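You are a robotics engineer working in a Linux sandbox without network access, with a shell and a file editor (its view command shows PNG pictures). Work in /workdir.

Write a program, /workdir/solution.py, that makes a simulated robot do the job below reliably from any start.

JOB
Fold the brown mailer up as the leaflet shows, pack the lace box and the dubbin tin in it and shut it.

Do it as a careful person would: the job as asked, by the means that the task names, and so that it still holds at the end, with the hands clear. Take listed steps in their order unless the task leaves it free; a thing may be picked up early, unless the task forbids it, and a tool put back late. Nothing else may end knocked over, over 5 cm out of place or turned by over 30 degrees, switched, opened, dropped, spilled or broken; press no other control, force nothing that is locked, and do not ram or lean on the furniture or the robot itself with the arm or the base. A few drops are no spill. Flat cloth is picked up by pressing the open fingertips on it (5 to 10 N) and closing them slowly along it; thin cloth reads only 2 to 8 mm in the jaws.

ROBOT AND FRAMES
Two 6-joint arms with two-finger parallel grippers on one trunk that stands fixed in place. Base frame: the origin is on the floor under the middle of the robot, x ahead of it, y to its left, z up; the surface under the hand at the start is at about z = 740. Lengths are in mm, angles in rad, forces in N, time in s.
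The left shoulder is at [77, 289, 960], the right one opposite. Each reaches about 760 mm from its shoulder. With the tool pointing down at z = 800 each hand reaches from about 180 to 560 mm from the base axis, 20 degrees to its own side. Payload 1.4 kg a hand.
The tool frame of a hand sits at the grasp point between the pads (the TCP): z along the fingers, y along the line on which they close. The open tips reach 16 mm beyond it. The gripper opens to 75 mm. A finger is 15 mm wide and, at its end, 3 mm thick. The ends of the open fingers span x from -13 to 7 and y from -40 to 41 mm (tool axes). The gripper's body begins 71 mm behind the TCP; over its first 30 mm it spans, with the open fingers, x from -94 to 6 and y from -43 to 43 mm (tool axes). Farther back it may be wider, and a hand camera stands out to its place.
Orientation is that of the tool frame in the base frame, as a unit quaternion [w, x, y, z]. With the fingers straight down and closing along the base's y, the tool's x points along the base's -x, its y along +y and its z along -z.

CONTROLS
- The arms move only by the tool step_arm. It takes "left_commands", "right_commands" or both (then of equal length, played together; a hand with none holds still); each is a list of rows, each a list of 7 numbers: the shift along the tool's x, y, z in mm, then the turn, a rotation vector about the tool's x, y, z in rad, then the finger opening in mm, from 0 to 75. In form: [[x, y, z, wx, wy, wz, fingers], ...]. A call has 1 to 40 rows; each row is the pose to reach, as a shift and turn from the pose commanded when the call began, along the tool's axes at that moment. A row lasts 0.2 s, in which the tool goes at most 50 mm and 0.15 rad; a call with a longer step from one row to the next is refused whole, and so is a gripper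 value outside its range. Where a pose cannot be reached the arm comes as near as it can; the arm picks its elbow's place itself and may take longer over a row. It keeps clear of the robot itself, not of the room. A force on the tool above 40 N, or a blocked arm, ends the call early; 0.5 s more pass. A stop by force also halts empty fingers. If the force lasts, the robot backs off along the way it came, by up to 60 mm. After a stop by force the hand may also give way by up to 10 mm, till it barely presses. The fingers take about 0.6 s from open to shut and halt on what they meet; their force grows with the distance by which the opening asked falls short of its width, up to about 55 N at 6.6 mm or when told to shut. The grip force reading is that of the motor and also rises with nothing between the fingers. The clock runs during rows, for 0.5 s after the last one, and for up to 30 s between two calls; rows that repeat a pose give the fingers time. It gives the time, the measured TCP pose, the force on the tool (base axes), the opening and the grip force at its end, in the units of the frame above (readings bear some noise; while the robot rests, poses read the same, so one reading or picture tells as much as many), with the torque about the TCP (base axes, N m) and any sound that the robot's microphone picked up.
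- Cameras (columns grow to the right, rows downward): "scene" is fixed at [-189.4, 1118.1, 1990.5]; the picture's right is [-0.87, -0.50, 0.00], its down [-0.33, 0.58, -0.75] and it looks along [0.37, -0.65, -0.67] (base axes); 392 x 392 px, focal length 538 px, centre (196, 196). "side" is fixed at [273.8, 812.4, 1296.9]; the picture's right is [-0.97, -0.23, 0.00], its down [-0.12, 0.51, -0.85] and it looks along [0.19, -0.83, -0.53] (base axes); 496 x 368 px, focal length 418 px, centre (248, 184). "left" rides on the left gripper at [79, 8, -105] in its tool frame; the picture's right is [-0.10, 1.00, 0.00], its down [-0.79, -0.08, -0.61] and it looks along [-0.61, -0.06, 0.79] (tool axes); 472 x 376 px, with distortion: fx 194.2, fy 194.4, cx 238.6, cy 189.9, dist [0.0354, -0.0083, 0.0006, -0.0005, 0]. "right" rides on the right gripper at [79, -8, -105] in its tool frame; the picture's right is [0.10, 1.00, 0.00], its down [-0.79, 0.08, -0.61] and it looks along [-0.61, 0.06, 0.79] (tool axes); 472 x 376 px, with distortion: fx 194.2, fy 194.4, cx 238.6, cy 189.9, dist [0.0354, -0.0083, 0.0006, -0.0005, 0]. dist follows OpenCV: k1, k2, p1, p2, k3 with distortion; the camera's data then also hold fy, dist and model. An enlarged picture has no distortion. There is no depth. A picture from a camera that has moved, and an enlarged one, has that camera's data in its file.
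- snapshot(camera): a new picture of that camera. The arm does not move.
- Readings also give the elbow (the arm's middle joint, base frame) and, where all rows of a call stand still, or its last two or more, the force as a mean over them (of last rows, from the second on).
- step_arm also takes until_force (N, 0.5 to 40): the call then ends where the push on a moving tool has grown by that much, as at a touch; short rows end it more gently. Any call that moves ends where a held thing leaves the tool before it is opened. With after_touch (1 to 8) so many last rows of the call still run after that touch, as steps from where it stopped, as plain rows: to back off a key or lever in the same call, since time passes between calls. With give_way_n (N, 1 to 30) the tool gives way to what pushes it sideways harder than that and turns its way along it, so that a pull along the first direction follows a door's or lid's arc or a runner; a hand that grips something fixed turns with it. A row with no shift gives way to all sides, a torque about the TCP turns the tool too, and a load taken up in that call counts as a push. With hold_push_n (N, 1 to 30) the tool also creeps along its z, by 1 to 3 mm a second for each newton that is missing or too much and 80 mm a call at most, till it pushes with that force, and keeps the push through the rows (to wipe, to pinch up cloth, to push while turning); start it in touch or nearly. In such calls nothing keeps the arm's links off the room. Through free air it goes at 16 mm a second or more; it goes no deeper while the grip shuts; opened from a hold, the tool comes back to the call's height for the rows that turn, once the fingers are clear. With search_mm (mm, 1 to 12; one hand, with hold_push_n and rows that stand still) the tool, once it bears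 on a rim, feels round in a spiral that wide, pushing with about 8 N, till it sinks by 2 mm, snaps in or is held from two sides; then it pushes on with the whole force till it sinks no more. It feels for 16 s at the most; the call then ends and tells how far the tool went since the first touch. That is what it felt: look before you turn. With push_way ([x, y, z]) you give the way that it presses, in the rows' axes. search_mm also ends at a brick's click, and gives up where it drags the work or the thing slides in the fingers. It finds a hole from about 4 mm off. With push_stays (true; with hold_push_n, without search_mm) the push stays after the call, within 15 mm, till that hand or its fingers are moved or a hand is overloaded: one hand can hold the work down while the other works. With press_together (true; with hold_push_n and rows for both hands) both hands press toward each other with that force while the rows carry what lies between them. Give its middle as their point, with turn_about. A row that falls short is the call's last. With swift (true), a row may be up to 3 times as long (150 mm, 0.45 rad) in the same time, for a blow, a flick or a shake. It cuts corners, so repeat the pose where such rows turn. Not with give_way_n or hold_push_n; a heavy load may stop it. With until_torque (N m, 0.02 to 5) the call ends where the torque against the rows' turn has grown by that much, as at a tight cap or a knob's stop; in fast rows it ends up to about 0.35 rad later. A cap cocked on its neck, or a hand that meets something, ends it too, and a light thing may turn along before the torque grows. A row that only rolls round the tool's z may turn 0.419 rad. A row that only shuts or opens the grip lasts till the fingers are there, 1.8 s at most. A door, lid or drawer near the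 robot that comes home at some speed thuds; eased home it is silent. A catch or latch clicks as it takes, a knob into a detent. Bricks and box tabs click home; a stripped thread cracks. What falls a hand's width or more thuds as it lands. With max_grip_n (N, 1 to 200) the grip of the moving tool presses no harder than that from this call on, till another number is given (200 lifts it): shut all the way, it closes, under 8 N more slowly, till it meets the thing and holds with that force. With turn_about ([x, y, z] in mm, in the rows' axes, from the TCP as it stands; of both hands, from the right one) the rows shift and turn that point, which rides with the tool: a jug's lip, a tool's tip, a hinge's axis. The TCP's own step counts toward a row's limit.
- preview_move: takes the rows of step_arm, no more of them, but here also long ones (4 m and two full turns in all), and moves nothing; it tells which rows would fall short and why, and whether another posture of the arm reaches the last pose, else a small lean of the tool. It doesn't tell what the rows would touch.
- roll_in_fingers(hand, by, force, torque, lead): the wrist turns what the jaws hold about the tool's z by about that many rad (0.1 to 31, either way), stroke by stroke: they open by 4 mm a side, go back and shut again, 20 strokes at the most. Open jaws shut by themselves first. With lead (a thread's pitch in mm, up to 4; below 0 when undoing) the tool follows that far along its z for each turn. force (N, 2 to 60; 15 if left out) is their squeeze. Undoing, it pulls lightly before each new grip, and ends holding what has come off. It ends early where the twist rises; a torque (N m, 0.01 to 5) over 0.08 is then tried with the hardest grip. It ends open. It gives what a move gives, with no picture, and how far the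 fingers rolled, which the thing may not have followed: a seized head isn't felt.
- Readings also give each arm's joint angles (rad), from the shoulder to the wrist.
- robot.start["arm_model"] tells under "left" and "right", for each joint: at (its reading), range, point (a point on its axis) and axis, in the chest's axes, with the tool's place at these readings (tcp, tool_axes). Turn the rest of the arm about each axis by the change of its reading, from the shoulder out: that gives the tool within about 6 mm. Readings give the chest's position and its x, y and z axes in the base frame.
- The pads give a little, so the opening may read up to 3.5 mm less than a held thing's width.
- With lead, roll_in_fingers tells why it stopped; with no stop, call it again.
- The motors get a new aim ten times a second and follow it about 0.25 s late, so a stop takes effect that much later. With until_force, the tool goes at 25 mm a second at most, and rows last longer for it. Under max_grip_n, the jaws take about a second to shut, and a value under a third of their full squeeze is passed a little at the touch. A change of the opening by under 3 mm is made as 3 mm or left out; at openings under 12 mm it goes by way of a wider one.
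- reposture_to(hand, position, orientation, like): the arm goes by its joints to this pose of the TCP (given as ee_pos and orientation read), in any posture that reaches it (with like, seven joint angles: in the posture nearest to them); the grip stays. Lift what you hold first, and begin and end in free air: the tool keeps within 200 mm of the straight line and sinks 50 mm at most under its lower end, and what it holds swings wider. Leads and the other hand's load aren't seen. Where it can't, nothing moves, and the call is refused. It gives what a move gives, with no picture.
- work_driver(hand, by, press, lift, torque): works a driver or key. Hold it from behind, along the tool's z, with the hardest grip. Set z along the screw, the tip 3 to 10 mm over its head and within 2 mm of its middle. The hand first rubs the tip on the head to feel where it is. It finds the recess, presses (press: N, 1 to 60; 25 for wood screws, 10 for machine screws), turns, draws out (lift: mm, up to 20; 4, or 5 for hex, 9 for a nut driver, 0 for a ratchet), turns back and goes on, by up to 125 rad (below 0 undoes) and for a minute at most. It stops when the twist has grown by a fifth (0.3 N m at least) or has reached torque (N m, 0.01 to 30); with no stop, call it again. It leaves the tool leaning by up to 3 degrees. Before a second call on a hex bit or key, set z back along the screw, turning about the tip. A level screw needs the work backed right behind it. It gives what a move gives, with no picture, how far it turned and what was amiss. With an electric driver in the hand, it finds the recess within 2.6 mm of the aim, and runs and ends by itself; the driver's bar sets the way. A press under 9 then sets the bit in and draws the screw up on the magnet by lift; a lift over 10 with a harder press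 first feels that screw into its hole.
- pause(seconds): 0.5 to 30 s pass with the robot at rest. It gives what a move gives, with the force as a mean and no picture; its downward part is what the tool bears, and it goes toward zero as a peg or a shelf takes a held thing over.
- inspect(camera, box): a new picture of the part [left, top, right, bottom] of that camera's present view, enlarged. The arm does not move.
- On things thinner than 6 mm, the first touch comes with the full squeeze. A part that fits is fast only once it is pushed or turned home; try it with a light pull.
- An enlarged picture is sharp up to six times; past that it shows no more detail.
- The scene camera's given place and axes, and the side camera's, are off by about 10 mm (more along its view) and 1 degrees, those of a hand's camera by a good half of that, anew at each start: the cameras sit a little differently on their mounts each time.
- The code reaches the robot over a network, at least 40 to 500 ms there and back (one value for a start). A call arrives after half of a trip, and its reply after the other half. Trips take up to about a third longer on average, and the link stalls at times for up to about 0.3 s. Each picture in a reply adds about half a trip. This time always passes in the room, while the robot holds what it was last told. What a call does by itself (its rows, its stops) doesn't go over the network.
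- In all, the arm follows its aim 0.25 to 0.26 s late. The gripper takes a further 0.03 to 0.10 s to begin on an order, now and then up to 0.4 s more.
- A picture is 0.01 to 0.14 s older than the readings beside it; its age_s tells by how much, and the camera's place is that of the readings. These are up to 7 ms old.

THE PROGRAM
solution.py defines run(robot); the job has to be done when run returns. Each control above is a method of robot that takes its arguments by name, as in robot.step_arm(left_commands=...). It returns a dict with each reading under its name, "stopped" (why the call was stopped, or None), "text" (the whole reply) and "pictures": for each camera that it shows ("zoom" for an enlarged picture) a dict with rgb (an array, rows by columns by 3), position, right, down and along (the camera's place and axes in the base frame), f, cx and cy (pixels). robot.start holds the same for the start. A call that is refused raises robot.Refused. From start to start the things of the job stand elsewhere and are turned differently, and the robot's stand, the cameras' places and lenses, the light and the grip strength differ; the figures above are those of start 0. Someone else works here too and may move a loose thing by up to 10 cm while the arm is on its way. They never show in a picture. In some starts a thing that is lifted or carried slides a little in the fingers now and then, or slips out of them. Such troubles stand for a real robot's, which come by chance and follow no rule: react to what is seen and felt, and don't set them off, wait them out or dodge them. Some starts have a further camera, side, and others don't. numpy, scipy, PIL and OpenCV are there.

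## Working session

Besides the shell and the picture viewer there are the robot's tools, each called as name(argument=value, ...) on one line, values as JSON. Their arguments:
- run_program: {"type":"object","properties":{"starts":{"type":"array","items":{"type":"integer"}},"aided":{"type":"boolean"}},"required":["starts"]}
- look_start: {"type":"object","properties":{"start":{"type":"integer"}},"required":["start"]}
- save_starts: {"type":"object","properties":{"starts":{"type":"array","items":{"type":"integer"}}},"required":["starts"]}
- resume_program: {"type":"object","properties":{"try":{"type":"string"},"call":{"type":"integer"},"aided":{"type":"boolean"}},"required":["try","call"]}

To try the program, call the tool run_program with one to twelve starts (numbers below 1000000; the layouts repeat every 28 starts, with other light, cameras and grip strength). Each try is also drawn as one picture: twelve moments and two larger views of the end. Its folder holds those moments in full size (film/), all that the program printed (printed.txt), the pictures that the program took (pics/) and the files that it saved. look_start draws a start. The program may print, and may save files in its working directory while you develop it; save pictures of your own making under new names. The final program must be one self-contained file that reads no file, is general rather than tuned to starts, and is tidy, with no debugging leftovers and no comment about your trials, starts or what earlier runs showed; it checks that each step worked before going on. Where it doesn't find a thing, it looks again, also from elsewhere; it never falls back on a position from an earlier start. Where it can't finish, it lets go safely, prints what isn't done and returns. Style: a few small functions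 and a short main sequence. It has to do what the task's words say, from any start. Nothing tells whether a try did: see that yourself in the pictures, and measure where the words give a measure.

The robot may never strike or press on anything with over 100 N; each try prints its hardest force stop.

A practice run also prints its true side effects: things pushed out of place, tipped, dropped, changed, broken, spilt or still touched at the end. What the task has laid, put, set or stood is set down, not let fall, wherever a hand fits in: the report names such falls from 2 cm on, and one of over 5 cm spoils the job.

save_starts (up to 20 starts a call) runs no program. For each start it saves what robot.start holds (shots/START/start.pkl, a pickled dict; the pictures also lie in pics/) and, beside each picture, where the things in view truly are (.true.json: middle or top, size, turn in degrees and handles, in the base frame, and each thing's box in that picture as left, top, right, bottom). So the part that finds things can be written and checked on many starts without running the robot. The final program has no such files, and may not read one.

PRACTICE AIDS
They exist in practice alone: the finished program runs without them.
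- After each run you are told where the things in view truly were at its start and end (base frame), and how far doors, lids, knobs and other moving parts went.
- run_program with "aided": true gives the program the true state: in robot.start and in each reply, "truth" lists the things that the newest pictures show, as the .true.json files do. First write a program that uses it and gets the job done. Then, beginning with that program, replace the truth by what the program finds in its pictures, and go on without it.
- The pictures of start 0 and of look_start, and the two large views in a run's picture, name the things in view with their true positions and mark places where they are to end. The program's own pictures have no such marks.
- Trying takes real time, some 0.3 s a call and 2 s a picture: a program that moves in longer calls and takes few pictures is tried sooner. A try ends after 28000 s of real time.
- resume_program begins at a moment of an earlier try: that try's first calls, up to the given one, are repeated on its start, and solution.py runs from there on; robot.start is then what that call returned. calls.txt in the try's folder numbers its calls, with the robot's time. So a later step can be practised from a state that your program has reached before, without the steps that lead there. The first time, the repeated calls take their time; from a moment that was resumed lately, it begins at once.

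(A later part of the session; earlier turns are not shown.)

```bash
cd /workdir && ls && wc -l src/*.py && cat b.sh && cat src/a_geom.py src/b_arm.py
```

```text
__pycache__
b.sh
cache
cal2.pkl
cal41.pkl
clear.py
dev
dry.py
geo.py
hist.py
jumps.py
kit.py
last.py
lg.py
mont.py
old
ov.py
p.sh
pics
runs
shots
shots.py
solution.py
src
start0
surveys.py
t.py
t1.py
t2.py
t3.py
t4.py
v
   76 src/a_geom.py
  203 src/b_arm.py
  166 src/c_vis.py
   37 src/d_card.py
   95 src/dev.py
  173 src/e_see.py
  256 src/f_bench.py
  182 src/g_fold.py
   90 src/h_lid.py
  133 src/i_pack.py
   83 src/w_main.py
    5 src/x_all.py
   27 src/x_probe.py
 1526 total
#!/bin/bash
cd /workdir; cat src/[a-w]_*.py src/dev.py $(for a in "$@"; do echo src/$a.py; done) > solution.py; python3 -m py_compile solution.py
import re
from contextlib import suppress
from functools import partial

import cv2
import numpy as np
from scipy.ndimage import map_coordinates
from scipy.optimize import least_squares
from scipy.spatial.transform import Rotation

inv, norm = np.linalg.inv, np.linalg.norm


class Failed(Exception):
    """A step that could not be completed."""


def tries(count, complaint):
    """Counts the tries of a step, which leaves the loop once it has worked."""
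    yield from range(count)
    raise Failed(complaint)


# ---------------------------------------------------------------- poses

def pose(p=(0, 0, 0), R=np.eye(3)):
    T = np.eye(4)
    T[:3, :3], T[:3, 3] = R, p
    return T


def rot(v):
    return cv2.Rodrigues(np.array(v, float))[0]


def rotvec(R):
    return Rotation.from_matrix(R).as_rotvec()


def rx(deg):
    return rot([np.radians(deg), 0, 0])


def ry(deg):
    return rot([0, np.radians(deg), 0])


def rz(deg):
    return rot([0, 0, np.radians(deg)])


def apply(T, P):
    return np.asarray(P, float) @ T[:3, :3].T + T[:3, 3]


def twist(x):
    """A small displacement: three shifts in mm and three turns in degrees."""
    return pose(x[:3], rot(np.radians(x[3:6])))


def untwist(T):
    return np.r_[T[:3, 3], np.degrees(rotvec(T[:3, :3]))]


def between(A, B, t):
    return pose(A[:3, 3] + t * (B[:3, 3] - A[:3, 3]), A[:3, :3] @ rot(t * rotvec(A[:3, :3].T @ B[:3, :3])))


def heading(T):
    return np.degrees(np.arctan2(T[1, 0], T[0, 0]))


def wrap(deg):
    return (deg + 180) % 360 - 180


# ---------------------------------------------------------------- arms

SIDE = {'left': 1, 'right': -1}
OTHER = {'left': 'right', 'right': 'left'}
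Q_LOW = np.array([-2.58, -1.535, .035, -1.535, .035, -2.059])
Q_HIGH = np.array([3.02, 2.059, 3.054, 1.535, 3.106, 2.059])
MASSES = [(1, (0, 0, 132), 1.47), (2, (-54, 0, 121), .98), (3, (-54, 0, 58), .47), (4, (0, 0, 5), .4), (5, (0, 0, 60), .75)]
SOFTNESS = np.array([.0038, .004, .0035, .056, .05, .05])
FLEX = np.radians([.05, .05, .05, .4, .4, .4])
DOWN = np.diag([-1., 1, -1])
TIP = pose((0, 0, 16))
HULL = np.array([(x, s * y, z) for x, y, z in ((6, 62, -68), (-70, 62, -68), (-94, 43, -95), (125, 25, -135)) for s in (-1, 1)])


def joint_axes(s):
    return np.array([(0, 0, -s), (0, 1, 0), (0, 1, 0), (0, 1, 0), (-s, 0, 0), (0, 0, -s)], float)


def links(s, q):
    """The frames of the six links and of the TCP; s is 1 for the left arm and -1 for the right."""
    places = [(60, 300 * s, 960), (20, 0, 0), (0, 0, 264), (-60, 0, 245), (0, 0, 74), (0, 0, 0)]
    T, out = np.eye(4), []
    for p, axis, angle in zip(places, joint_axes(s), q - [0, 0, 0, 0, np.pi / 2, 0]):
        T = T @ pose(p, rot(axis * angle))
        out.append(T)
    return out + [T @ pose((44, 0, 166.6))]


def solve_joints(s, T):
    """The joint angles for a TCP pose, and their margin in rad (negative where it is out of reach)."""
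    R = T[:3, :3]
    w = T[:3, 3] - R @ [44, 0, 166.6] - [60, 300 * s, 960]
    azimuth = np.arctan2(w[1], w[0])
    Z = rot([0, 0, -azimuth])
    w, z = Z @ w, Z @ R[:, 2]
    pitch, yaw = np.arctan2(z[0], z[2]) % (2 * np.pi), np.arcsin(np.clip(z[1], -1, 1))
    r, u, fore = w[0] - 74 * np.sin(pitch) - 20, w[2] - 74 * np.cos(pitch), np.hypot(60, 245)
    c = (r * r + u * u - 264 ** 2 - fore ** 2) / (2 * 264 * fore)
    bend = np.arccos(np.clip(c, -1, 1))
    shoulder = np.arctan2(r, u) - np.arctan2(fore * np.sin(bend), 264 + fore * np.cos(bend))
    elbow = bend + np.arctan2(60, 245)
    M = (rot([0, pitch, 0]) @ rot([-yaw, 0, 0])).T @ Z @ R
    q = np.array([-s * azimuth, shoulder, elbow, pitch - shoulder - elbow, np.pi / 2 + s * yaw, -s * np.arctan2(M[1, 0], M[0, 0])])
    return q, min((q - Q_LOW).min(), (Q_HIGH - q).min(), bend - .3 if c < 1 else .7 - c)


def gravity_torque(s, q):
    L = links(s, q)
    weights = np.array([[*apply(L[k], p), 1] for k, p, _ in MASSES]) * np.array([[m] for *_, m in MASSES])
    beyond = np.cumsum(weights[::-1], 0)[::-1]
    torque = np.zeros(6)
    for j in range(1, 5):
        x, y, _ = beyond[j - 1, :3] - beyond[j - 1, 3] * L[j][:3, 3]
        torque[j] = L[j][:3, :3] @ joint_axes(s)[j] @ [-y, x, 0] * 9.81e-3
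    return torque


class Arm:
    """One arm with its errors: joint zeros (6), camera mount (6), foot (3) and sag (2)."""
    SPREAD = np.array([2.] * 6 + [4, 6, 7, 1.5, 1.5, 2.] + [3, 6, 1.5] + [.02, .2])

    def __init__(self, name, start):
        self.name, self.s, self.errors = name, SIDE[name], np.zeros(17)
        self.given_mount = inv(self.read(start)) @ camera_pose(start['pictures'][name])
        self.command, self.gap, self.adrift = self.read(start), 75, False

    def read(self, reply):
        w, x, y, z = reply[self.name + '_orientation']
        return pose(reply[self.name + '_ee_pos'], Rotation.from_quat([x, y, z, w]).as_matrix())

    def joints(self, reply):
        return np.delete(np.array(reply[self.name + '_joint angles'], float), 2)

    def bend(self, q, e):
        give = np.repeat([.05 + e[15], .5 + e[16]], 3)
        return np.radians(e[:6] + give * gravity_torque(self.s, q))

    def true(self, q, e=None):
        """Where the fingertips really are at these joint readings."""
        e = self.errors if e is None else e
        return pose(e[12:15]) @ links(self.s, q + self.bend(q, e))[-1] @ TIP

    def mount(self, e=None):
        """The camera in the fingertip frame."""
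        return inv(TIP) @ self.given_mount @ twist((self.errors if e is None else e)[6:12])

    def solve(self, T):
        """The joint readings that put the fingertips at T, and their margin."""
        q, margin = solve_joints(self.s, pose(-self.errors[12:15]) @ T @ inv(TIP))
        q = q - self.bend(q, self.errors)
        return q, min(margin, (q - Q_LOW).min(), (Q_HIGH - q).min())

    def aim(self, T):
        q, margin = self.solve(T)
        if margin < 0:
            print('unreachable', np.round(T[:3, 3]), np.round(q * 10, 1))  #dev
            raise Failed(f'the {self.name} hand cannot reach its work')
        return links(self.s, q)[-1]

    def ease(self, T):
        """The margin of the joints at T; negative also where the hand would meet the robot's platform."""
        q, margin = self.solve(T)
        P = apply(links(self.s, q)[-1] @ TIP, HULL)
        return -1 if ((P[:, 0] < 160) & (P[:, 2] < 880)).any() else margin

    def torques(self, q, force, point=(0, 0, 0)):
        L = links(self.s, q)
        tip = apply(L[-1] @ TIP, point)
        return np.array([L[j][:3, :3] @ axis @ np.cross(tip - L[j][:3, 3], force) for j, axis in enumerate(joint_axes(self.s))]) / 1000

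    def pressing(self, T, force, point=(0, 0, 0)):
        """The pose to ask for so that the soft arm, with its fingertips at T, presses with this force at a point of them."""
        q = self.solve(T)[0]
        return self.true(q + SOFTNESS * self.torques(q, force, point))

    def target(self):
        return self.true(solve_joints(self.s, self.command)[0])

    def swing(self, A, B):
        """A path from A to B that is straight in the joints."""
        a, b = self.solve(A)[0], self.solve(B)[0]
        return [self.true(a + (b - a) * t) for t in np.linspace(0, 1, int(abs(a - b).max() / .1) + 2)[1:-1]] + [B]


def spaced(A, path, step, turn):
    out = []
    for B in path:
        n = int(max(norm(B[:3, 3] - A[:3, 3]) / step, norm(rotvec(A[:3, :3].T @ B[:3, :3])) / turn) - 1e-6) + 1
        out += [between(A, B, (k + 1) / n) for k in range(n)]
        A = B
    return out


class Rig:
    """Both arms, moved by the true poses of their fingertips."""

    def __init__(self, robot):
        self.robot, self.reply, self.clicks = robot, robot.start, 0
        self.arms = {h: Arm(h, robot.start) for h in SIDE}
        self.gains = {camera: balance(picture) for camera, picture in robot.start['pictures'].items()}

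    def at(self, h):
        arm, q = self.arms[h], self.arms[h].joints(self.reply)
        return arm.true(q + FLEX * arm.torques(q, self.force(h)))

    def force(self, h):
        return np.array(self.reply[h + '_contact_force'])

    def move(self, paths, gaps=None, step=30, turn=.12, rest=0, **options):
        """Plays paths (hand: pose or list of poses) together; returns why the robot stopped, if it did."""
        rows = {}
        for h in {**paths, **(gaps or {})}:
            arm, path = self.arms[h], paths.get(h)
            arm.gap = (gaps or {}).get(h, arm.gap)
            path = [] if path is None else spaced(arm.target(), path if isinstance(path, list) else [path], step, turn)
            rows[h] = [arm.aim(T) for T in path] or [arm.command]
        n = max(map(len, rows.values())) + rest
        for k in range(0, n, 40):
            stop = self.play({h: (r + r[-1:] * n)[k:min(n, k + 40)] for h, r in rows.items()}, options)
            if stop:
                return stop

    def play(self, rows, options):
        commands = {}
        for h, path in rows.items():
            steps = [inv(self.arms[h].command) @ T for T in path]
            commands[h + '_commands'] = [np.r_[T[:3, 3], rotvec(T[:3, :3]), self.arms[h].gap].tolist() for T in steps]
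        self.reply = self.robot.step_arm(**commands, **options)
        self.clicks += str(self.reply.get('heard')).count('click')
        short = {key.split()[0]: text for key, text in self.reply.items() if 'out of reach' in key}
        last = min([int(re.search(r'\d+', text)[0]) for text in short.values()], default=0)
        for h, arm in self.arms.items():
            if self.reply['stopped']:
                arm.command, arm.adrift = arm.read(self.reply), False
            elif h in short:
                arm.command, arm.adrift = arm.aim(arm.pressing(self.at(h), -self.force(h))), True
            elif h in rows:
                arm.command = rows[h][last - 1]
        return self.reply['stopped'] or short

    def resettle(self, h):
        """After a row that fell short, the commanded pose is known only roughly; this sets it anew."""
        arm = self.arms[h]
        x, y, z, w = Rotation.from_matrix(arm.command[:3, :3]).as_quat()
        with suppress(self.robot.Refused):
            self.reply, arm.adrift = self.robot.reposture_to(hand=h, position=arm.command[:3, 3].tolist(), orientation=[w, x, y, z]), False

    def look(self, camera):
        """A new picture; that of a hand's camera carries the arm's joint readings."""
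        picture = dict(self.robot.snapshot(camera=camera)['pictures'][camera])
        picture['rgb'] = (picture['rgb'] * self.gains[camera]).astype(np.float32)
        if camera in SIDE:
            picture.update(hand=camera, joints=self.arms[camera].joints(self.reply))
        return picture

    def eye(self, picture, e=None):
        """Where the camera of this picture really was."""
        if 'hand' not in picture:
            return camera_pose(picture)
        arm = self.arms[picture['hand']]
        return arm.true(picture['joints'], e) @ arm.mount(e)
```

```bash
cd /workdir && cat src/c_vis.py src/d_card.py src/e_see.py
```

```text
# ---------------------------------------------------------------- the flat blank and the cameras

TABLE, CARD = 740., 3.
HALF = np.array([
    (0, -111), (7, -113.5), (10.5, -121.7), (95, -121.7), (95, -120), (125, -118), (150, -103.5), (150, -66), (146, -62),
    (98, -62), (98, -60.3), (161.5, -60.3), (161.5, -56.8), (229, -53.8), (229, -43), (232, -42), (232, -22), (229, -21),
    (229, 21), (232, 22), (232, 42), (229, 43), (229, 53.8), (161.5, 56.8), (161.5, 60.3), (98, 60.3), (98, 62), (146, 62),
    (150, 66), (150, 103.5), (125, 118), (95, 120), (88, 123), (101, 128.5), (113, 137.5), (128, 153.5), (141, 173),
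    (141, 212), (88, 229), (87.5, 236.4), (82, 236.4), (82, 275), (80, 283), (76, 289), (70, 292.5), (63, 293.5), (0, 293.5)])
OUTLINE = np.vstack([HALF, (HALF * [-1, 1])[-2:0:-1]])


def camera_pose(c):
    return pose(c['position'], Rotation.from_matrix(np.c_[c['right'], c['down'], c['along']]).as_matrix())


def pixels(c, P):
    """Projects points given in the camera's frame."""
    z = np.maximum(P[..., 2], 1.)
    x, y = P[..., 0] / z, P[..., 1] / z
    if 'dist' in c:
        k, r = c['dist'], np.minimum(x * x + y * y, 3.)
        g = 1 + k[0] * r + k[1] * r * r
        x, y = x * g + 2 * k[2] * x * y + k[3] * (r + 2 * x * x), y * g + k[2] * (r + 2 * y * y) + 2 * k[3] * x * y
    return np.stack([c['f'] * x + c['cx'] - .5, c.get('fy', c['f']) * y + c['cy'] - .5], -1)


def sample(image, u):
    return map_coordinates(image, [u[..., 1], u[..., 0]], order=1, cval=np.nan)


def balance(c):
    """The gains of red, green and blue that take a camera's colour cast off the teal table."""
    rgb = c['rgb'] + 2.
    red, _, blue = np.log(rgb / rgb[..., 1:2]).T
    table = ((red < -.25) & (abs(blue) < .2)).T & (rgb[..., 1] > 50)
    return np.array([64, 97, 92]) / np.median(rgb[table], 0) if table.sum() > 500 else np.ones(3)


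def shades(c):
    """How brown (above 0) or teal (below 0) each pixel is, its red level, and how blue (above 0) or yellow it is."""
    if 'shades' not in c:
        red, green, blue = cv2.split(cv2.GaussianBlur(c['rgb'].astype(np.float32), (0, 0), .6))
        total = red + green + blue + 20
        c['shades'] = (red - green) / total, red, (blue - green) / total
    return c['shades']


def rim(polygon, step=4.):
    """Points along the longer edges of a polygon, with their outward normals."""
    P, N = [], []
    for a, b in zip(polygon, np.roll(polygon, -1, 0)):
        length = norm(b - a)
        if length >= 8:
            n = int(length / step)
            P += [[*(a + (b - a) * (k + .5) / n), 0] for k in range(n)]
            N += [[(b - a)[1] / length, (a - b)[0] / length, 0]] * n
    return np.array(P), np.array(N)


def across(c, X, P, along, out, reach):
    """Short pixel lines across a model's edge: their middles, directions, offsets and points."""
    u = pixels(c, apply(X, P))
    t = pixels(c, apply(X, P + along)) - u
    n = np.c_[t[:, 1], -t[:, 0]] / (norm(t, axis=1)[:, None] + 1e-9)
    n *= np.sign(((pixels(c, apply(X, P + out)) - u) * n).sum(1))[:, None]
    s = np.arange(-reach - 4, reach + 4.1, .5)
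    return u, n, s[8:-8], u[:, None] + n[:, None] * s[None, :, None]


def peak(d, s):
    """The offset and height of the top of each row of d."""
    d = np.nan_to_num(d)
    i, k = np.arange(len(d)), np.clip(d.argmax(1), 1, d.shape[1] - 2)
    a, b, c = d[i, k - 1], d[i, k], d[i, k + 1]
    return s[k] + .25 * np.clip((a - c) / np.minimum(a - 2 * b + c, -1e-6), -1, 1), b


def card_edges(c, X, P, N, reach):
    """Where the picture turns from card to table across these edge points."""
    u, n, s, lines = across(c, X, P, np.cross([0, 0, 1], N), N, reach)
    hue, red = (sample(m, lines) for m in shades(c)[:2])
    drop = np.where((hue[:, 2:-14] > .02) & (hue[:, 16:] < -.05), 1 - red[:, 9:-7] / red[:, 7:-9], 0)
    offset, height = peak(drop, s)
    ok = (height > .08) & (apply(X, P)[:, 2] > 20)
    return P[ok], (u + n * offset[:, None])[ok], n[ok]


def edge_misses(c, X, edges):
    P, found, n = edges
    return ((pixels(c, apply(X, P)) - found) * n).sum(1)


def fit_outline(c, X, reaches=(26, 20, 14, 10, 6, 4, 3, 2)):
    """Refines X, the flat blank in the camera's frame; also gives the weight matrix of its error."""
    P, N = rim(OUTLINE)
    P, N = (v[(abs(abs(P[:, 1]) - 61) > 2) | (abs(P[:, 0]) > 150)] for v in (P, N))
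    for reach in reaches:
        edges = card_edges(c, X, P, N, reach)
        if len(edges[0]) < 70:
            return None
        hold = np.repeat([reach * .1 if reach > 5 else .02, .05], 3)
        fit = least_squares(lambda x: np.r_[edge_misses(c, twist(x) @ X, edges), x * hold], np.zeros(6), loss='cauchy', f_scale=reach / 5)
        X = twist(fit.x) @ X
    if np.median(abs(fit.fun[:-6])) > .5:
        return None
    spread = inv(fit.jac.T @ fit.jac) * 1.5 ** 2 + np.diag([.6, .6, .6, .15, .15, .15]) ** 2
    return X, np.linalg.cholesky(inv(spread)).T


def finger_edges(arm, pictures):
    """The outline of the open fingers in the hand's pictures, which ties the camera to the fingertips."""
    c = pictures[0]
    green = cv2.GaussianBlur(np.mean([p['rgb'][..., 1] for p in pictures], 0), (0, 0), .6)
    z = np.r_[np.arange(-24., -3, 2), np.arange(-62., -31, 2)]
    side = np.c_[0 * z + 6, 37.5 + np.interp(z, [-68, -27, 0], [24.4, 7.4, 3.1]), z]
    slope = np.c_[0 * z, np.where(z > -27, -.16, -.41), 0 * z + 1]
    P = np.vstack([side, [(6, 39.2, .3)] * 6])
    along = np.vstack([slope, [(0, 1, 0)] * 6])
    out = np.array([(0, 1, 0)] * len(z) + [(0, 0, 1)] * 6)
    P, along, out = (np.vstack([v, v * [1, -1, 1]]) for v in (P, along, out))
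    X = inv(arm.mount())
    for reach in (24, 16, 10, 5, 3):
        u, n, s, lines = across(c, X, P, along, out, reach)
        g = sample(green, lines)
        offset, height = peak((g[:, 10:-6] - g[:, 6:-10]) / g[:, 6:-10], s)
        ok = (height > .1) & ((out[:, 2] == 0) | (reach < 12))
        edges = P[ok], (u + n * offset[:, None])[ok], n[ok]
        fit = least_squares(lambda x: np.r_[edge_misses(c, twist(x) @ X, edges), x * np.repeat([.1, .5], 3)], np.zeros(6), loss='cauchy', f_scale=reach / 5)
        X = twist(fit.x) @ X
    return edges


def on_table(x):
    """The mailer's frame from its place and heading: x to its right, y to its back, z up from the top of its floor."""
    return pose((x[0], x[1], TABLE + CARD), rz(x[2]))


def calibrate(rig, series):
    """Fits both arms' errors to series of views (picture, blank in the camera, weight), in each of which the blank lay still.
    Gives the blank's place in the last series and how far each of its views disagrees."""
    own = {h: [c for views in series for c, _, _ in views if c['hand'] == h] for h in SIDE}
    fingers = {h: finger_edges(rig.arms[h], own[h]) for h in SIDE}
    places = [rig.eye(views[0][0]) @ views[0][1] for views in series]

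    def misses(x):
        e = {'left': x[:17], 'right': x[17:34]}
        out = [np.r_[e[h] / Arm.SPREAD, edge_misses(own[h][0], inv(arm.mount(e[h])), fingers[h])] for h, arm in rig.arms.items()]
        for views, place in zip(series, x[34:].reshape(-1, 3)):
            out += [W @ untwist(inv(rig.eye(c, e[c['hand']])) @ on_table(place) @ inv(X)) for c, X, W in views]
        return np.concatenate(out)

    first = np.concatenate([arm.errors for arm in rig.arms.values()] + [(*M[:2, 3], heading(M)) for M in places])
    fit = least_squares(misses, first, loss='soft_l1', f_scale=1.5, ftol=1e-4, max_nfev=40)
    rig.arms['left'].errors, rig.arms['right'].errors = fit.x[:17], fit.x[17:34]
    return on_table(fit.x[-3:]), np.sqrt((fit.fun[-6 * len(series[-1]):].reshape(-1, 6) ** 2).mean(1))


def hand(h, p, lean=0., tip=0., roll=0.):
    """A fingertip pose, written for the right hand (the left is its mirror image) with x to the right and y ahead.
    At rest the fingers point down and the camera faces the robot. roll swings the camera to the hand's own side,
    then tip points the fingers away from the robot and lean points them at the middle."""
    s = -SIDE[h]
    return pose((s * p[0], p[1], p[2]), ry(s * lean) @ rx(tip) @ rz(s * roll + 90) @ DOWN)


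# ---------------------------------------------------------------- the mailer's panels

def panels():
    """Each panel's parent, a point of its crease, its way outward and its outline, all on the flat blank."""
    def whole(half):
        return half + [(-x, y) for x, y in half[::-1]]

    out = {'floor': (None, (0, 0), (0, 1), whole([(98, -59), (98, 59)])),
           'front': ('floor', (0, -59), (0, -1), whole([(10.5, -121.7), (95, -121.7), (95, -59)])),
           'back': ('floor', (0, 59), (0, 1), whole([(95, 59), (95, 122)])),
           'lid': ('back', (0, 122), (0, 1), whole([(87.5, 122), (87.5, 236.4)])),
           'tuck': ('lid', (0, 236.4), (0, 1), whole([(82, 236.4), (82, 275), (76, 289), (63, 293.5)]))}
    ear = [(95, 62), (146, 62), (150, 66), (150, 103.5), (125, 118), (95, 120)]
    for h, s in SIDE.items():
        for name, parent, shape in (
                ('outer', 'floor', [(98.3, -60.3), (161.3, -60.3), (161.3, 60.3), (98.3, 60.3)]),
                ('top', h + ' outer', [(161.3, -56.8), (168.1, -56.8), (168.1, 56.8), (161.3, 56.8)]),
                ('inner', h + ' top', [(168.1, -56.5), (229, -53.8), (229, 53.8), (168.1, 56.5)]),
                ('front ear', 'front', [(x, -y) for x, y in ear[::-1]]), ('back ear', 'back', ear),
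                ('wing', 'lid', [(87.3, 123), (101, 128.5), (113, 137.5), (128, 153.5), (141, 173), (141, 212), (87.3, 229)])):
            out[f'{h} {name}'] = (parent, (-s * shape[0][0], 0), (-s, 0), [(-s * x, y) for x, y in shape])
    return out


PANELS = panels()


def folded(name, angles):
    """The move that takes a panel from the flat blank to its place at these crease angles."""
    parent, point, way, _ = PANELS[name]
    if parent is None:
        return np.eye(4)
    crease = pose((*point, -CARD / 2))
    turn = rot(np.radians(angles.get(name, 0.)) * np.array([way[1], -way[0], 0]))
    return folded(parent, angles) @ crease @ pose(R=turn) @ inv(crease)


# ---------------------------------------------------------------- seeing the part-folded mailer

def counterclockwise(polygon):
    P = np.array(polygon, float)
    return P if cv2.contourArea(P.astype(np.float32), True) > 0 else P[::-1]


RIMS = {name: rim(counterclockwise(panel[3])) for name, panel in PANELS.items()}
CORNERS = {name: np.array([(x, y, z) for x, y in panel[3] for z in (0, -CARD)]) for name, panel in PANELS.items()}


def cardness(c):
    """1 for the pixels that show card, -1 for the table and the light background, 0 for the rest, such as the hands."""
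    if 'card' not in c:
        hue, red, _ = shades(c)
        c['card'] = (hue > .02).astype(np.float32) - ((hue < -.05) | (hue < .012) & (red > 95))
    return c['card']


def covered(c, X, angles):
    """The pixels that the mailer would cover, X being its frame as seen from the camera."""
    mask = np.zeros(c['rgb'].shape[:2], np.uint8)
    for name in PANELS:
        P = apply(X @ folded(name, angles), np.vstack([CORNERS[name], RIMS[name][0][::6]]))
        P = P[P[:, 2] > 15]
        if len(P) > 2:
            cv2.fillConvexPoly(mask, cv2.convexHull((pixels(c, P) * 8).astype(np.int32)), 1, shift=3)
    return mask


def silhouette(c, X, angles, reach, near):
    """For each panel, the rim points that stand against the table, and where the picture shows them."""
    mask, out = covered(c, X, angles), {}
    tint = cv2.GaussianBlur(c['rgb'][..., 0].astype(np.float32) - c['rgb'][..., 1], (0, 0), .7)
    for name, (P, N) in RIMS.items():
        Y, along = X @ folded(name, angles), np.cross([0, 0, 1], N)
        u, n, _, _ = across(c, Y, P, along, N, reach)
        P = P - np.outer(((pixels(c, apply(Y, P - [0, 0, CARD])) - u) * n).sum(1) > 0, [0, 0, CARD])
        u, n, s, lines = across(c, Y, P, along, N, reach)
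        card, t = sample(cardness(c), lines), sample(tint, lines)
        offset, height = peak(np.where((card[:, 4:-12] > .5) & (card[:, 13:-3] < -.5), t[:, 7:-9] - t[:, 9:-7], 0), s)
        ok = (height > 4) & (apply(Y, P)[:, 2] > 40) & (norm(apply(Y, P), axis=1) < near) & (sample(mask.astype(np.float32), u + 2.5 * n) < .5)
        if ok.any():
            out[name] = P[ok], (u + n * offset[:, None])[ok], n[ok]
    return out


def likeness(views, M, angles):
    """Card that the model covers, less twice the background that it covers; also the background's share."""
    seen = np.concatenate([cardness(c)[covered(c, inv(E) @ M, angles) > 0] for c, E in views])
    card, ground = (seen > 0).sum(), (seen < 0).sum()
    return card - 2 * ground, (ground + 1) / (card + ground + 1)


def best_angle(views, M, angles, name, span):
    """The angle within the span of its supposed one at which this panel best matches the views."""
    guess = angles.get(name, 0)
    return max(guess + np.linspace(-span, span, 21), key=lambda a: likeness(views, M, {**angles, name: a})[0] - abs(a - guess))


def relocate(views, M, angles):
    """The place around M at which the mailer best matches the views."""
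    x, moves = np.array([*M[:2, 3], heading(M)]), np.vstack([np.zeros(3), np.diag([1, 1, .4]), -np.diag([1, 1, .4])])
    for step in np.repeat([40, 20, 10, 5], 4):
        x = max(x + step * moves, key=lambda x: likeness(views, on_table(x), angles)[0])
    return on_table(x)


def fit_mailer(views, M, angles, doubt, near=600):
    """Refines the mailer's place and the crease angles named in doubt (name: degrees) from views (picture, camera)."""
    angles, names = dict(angles), list(doubt)
    for name in [name for name in names if doubt[name] > 10] * 2:
        angles[name] = best_angle(views, M, angles, name, 2 * doubt[name])
    x0 = np.r_[M[:2, 3], heading(M), [angles.get(name, 0) for name in names]]
    x, spread = x0, np.r_[10, 10, 5, [doubt[name] for name in names]]

    def misses(x, edges, scale):
        now = {**angles, **dict(zip(names, x[3:]))}
        off = [edge_misses(c, inv(E) @ on_table(x) @ folded(name, now), e) for (c, E), own in zip(views, edges) for name, e in own.items()]
        return np.concatenate([(x - x0) / spread] + [np.sign(r) * scale * np.sqrt(np.log1p((r / scale) ** 2)) for r in off])

    for reach in (16, 10, 6, 4, 3):
        edges = [silhouette(c, inv(E) @ on_table(x), {**angles, **dict(zip(names, x[3:]))}, reach, near) for c, E in views]
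        fit = least_squares(misses, x, args=(edges, max(1, reach / 4)), bounds=(x0 - 3 * spread, x0 + 3 * spread), ftol=1e-3)
        x = fit.x
    return on_table(x), {**angles, **dict(zip(names, x[3:]))}


CELL = 4.
GRID = np.stack(np.meshgrid(np.arange(80., 880, CELL), np.arange(-660., 760, CELL), indexing='ij'), -1)


def from_above(c, E, image, z=TABLE):
    """An image of this picture laid out on the grid of the table; zero where it doesn't show."""
    P = apply(inv(E), np.dstack([GRID, np.full(GRID.shape[:2], z)]))
    return np.nan_to_num(sample(image.astype(np.float32), pixels(c, P))) * (P[..., 2] > 40)


def search_blank(views, turns=range(-180, 180, 4)):
    """The place at which the flat blank's shape best matches the views, and the share of it that agrees."""
    seen = np.clip(sum(from_above(c, E, 1. * (shades(c)[0] > .02) - (shades(c)[0] < -.05)) for c, E in views), -1, 1)
    seen, best = cv2.copyMakeBorder(seen.astype(np.float32), 82, 82, 82, 82, cv2.BORDER_CONSTANT), (0, None)
    for turn in turns:
        shape = np.zeros((165, 165), np.uint8)
        cv2.fillPoly(shape, [np.int32((OUTLINE @ rz(turn)[:2, :2].T / CELL + 82)[:, ::-1] * 8)], 1, shift=3)
        shape = 2. * shape - cv2.dilate(shape, np.ones((13, 13)))
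        score = cv2.matchTemplate(seen, shape.astype(np.float32), cv2.TM_CCORR) / abs(shape).sum()
        if score.max() > best[0]:
            best = score.max(), on_table([*GRID.reshape(-1, 2)[score.argmax()], turn])
    return best[1], best[0]


def free_stretch(views):
    """The x of the table's near edge and of the white leaflet's foot."""
    teal = sum(from_above(c, E, shades(c)[0] < -.06) for c, E in views)
    white = sum(from_above(c, E, (c['rgb'].min(2) > 125) & (abs(shades(c)[2]) < .03)) for c, E in views)
    middle = abs(GRID[..., 1]) < 300
    leaflet = ((white > teal + .5) & middle & (GRID[..., 0] > 520)).sum(1) > 6
    return GRID[((teal > .5) & middle).sum(1) > 25, 0, 0].min(initial=300), GRID[leaflet, 0, 0].min(initial=800)


# ---------------------------------------------------------------- seeing the things to pack

def prism(outline, height):
    return np.array([(x, y, z) for x, y in outline for z in (0, height)], float)


LACE_BOX = dict(name='lace box', hand='right', width=40, squeeze=10, turns=(0, 180), tint=(-1, -.17), waits=(360, -455),
                way=[28], room=((-27, -52), (82, 58)), corners=prism([(x, y) for x in (-47.5, 47.5) for y in (-20, 20)], 17))
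TIN = dict(name='dubbin tin', hand='left', width=52, squeeze=18, turns=range(0, 360, 30), tint=(.03, 1), waits=(380, 455),
           way=[57, 46], room=((-82, -52), (82, 58)), corners=prism([(26 * np.cos(a), 26 * np.sin(a)) for a in np.radians(range(0, 360, 15))], 18))


def on_plane(c, E, u, z):
    """Where the rays through these pixels meet the level z."""
    K = np.array([[c['f'], 0, c['cx'] - .5], [0, c.get('fy', c['f']), c['cy'] - .5], [0, 0, 1]])
    flat = cv2.undistortPoints(u[:, None].astype(float), K, np.array(c.get('dist', np.zeros(5)), float))[:, 0]
    rays = np.c_[flat, np.ones(len(u))] @ E[:3, :3].T
    return E[:3, 3] + rays * ((z - E[2, 3]) / np.minimum(rays[:, 2], -.05))[:, None]


def fit_item(c, E, item, blob, z):
    """The pose in which the item's outline fits this blob of pixels, and the share of that outline's area that the blob fills."""
    def outline(x):
        u = pixels(c, apply(inv(E) @ pose((*x[:2], z), rz(x[2])), item['corners']))
        return u[cv2.convexHull(u.astype(np.float32), returnPoints=False)[:, 0]]

    def misses(x):
        a = outline(x)
        d = np.roll(a, -1, 0) - a
        out = np.c_[d[:, 1], -d[:, 0]] / (norm(d, axis=1)[:, None] + 1e-9)
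        return np.r_[((edge[:, None] - a) * out).sum(2).max(1) + .5, (x - first) / 30]

    hue, _, blue = (sample(m, blob + 4 * (blob - blob.mean(0)) / (norm(blob - blob.mean(0), axis=1)[:, None] + 1e-9)) for m in shades(c))
    edge = blob[(hue < -.06) | (blue < -.06) & (blue > -.17)]
    (x, y), sides, turn = cv2.minAreaRect(on_plane(c, E, blob, z + 9)[:, :2].astype(np.float32))
    first = np.array([x, y, turn + 90 * (sides[0] < sides[1])])
    fit = least_squares(misses, first, loss='cauchy', max_nfev=30)
    share = cv2.contourArea(cv2.convexHull(blob.astype(np.float32))) / (cv2.contourArea(outline(fit.x).astype(np.float32)) + 1)
    sound = len(edge) > len(blob) / 3 and np.median(abs(fit.fun)) < 3 and share < 1.4
    return pose((*fit.x[:2], z), rz(0 if item is TIN else fit.x[2])), share * sound


def see_item(c, E, item, z=TABLE, least=.5):
    """The item's pose, if the picture shows enough of it; z is the level of its foot."""
    blue = shades(c)[2]
    mask = cv2.medianBlur(np.uint8((blue > item['tint'][0]) & (blue < item['tint'][1])), 3)
    blobs = cv2.findContours(cv2.morphologyEx(mask, cv2.MORPH_CLOSE, np.ones((5, 5))), cv2.RETR_EXTERNAL, cv2.CHAIN_APPROX_NONE)[0]
    fits = [fit_item(c, E, item, blob[:, 0] * 1., z) for blob in sorted(blobs, key=len)[-6:] if len(blob) > 30]
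    fits = [(X, share) for X, share in fits if share > least and 100 < X[0, 3] < 800 and abs(X[1, 3]) < 740]
    return max(fits, key=lambda fit: fit[1])[0] if fits else None
```

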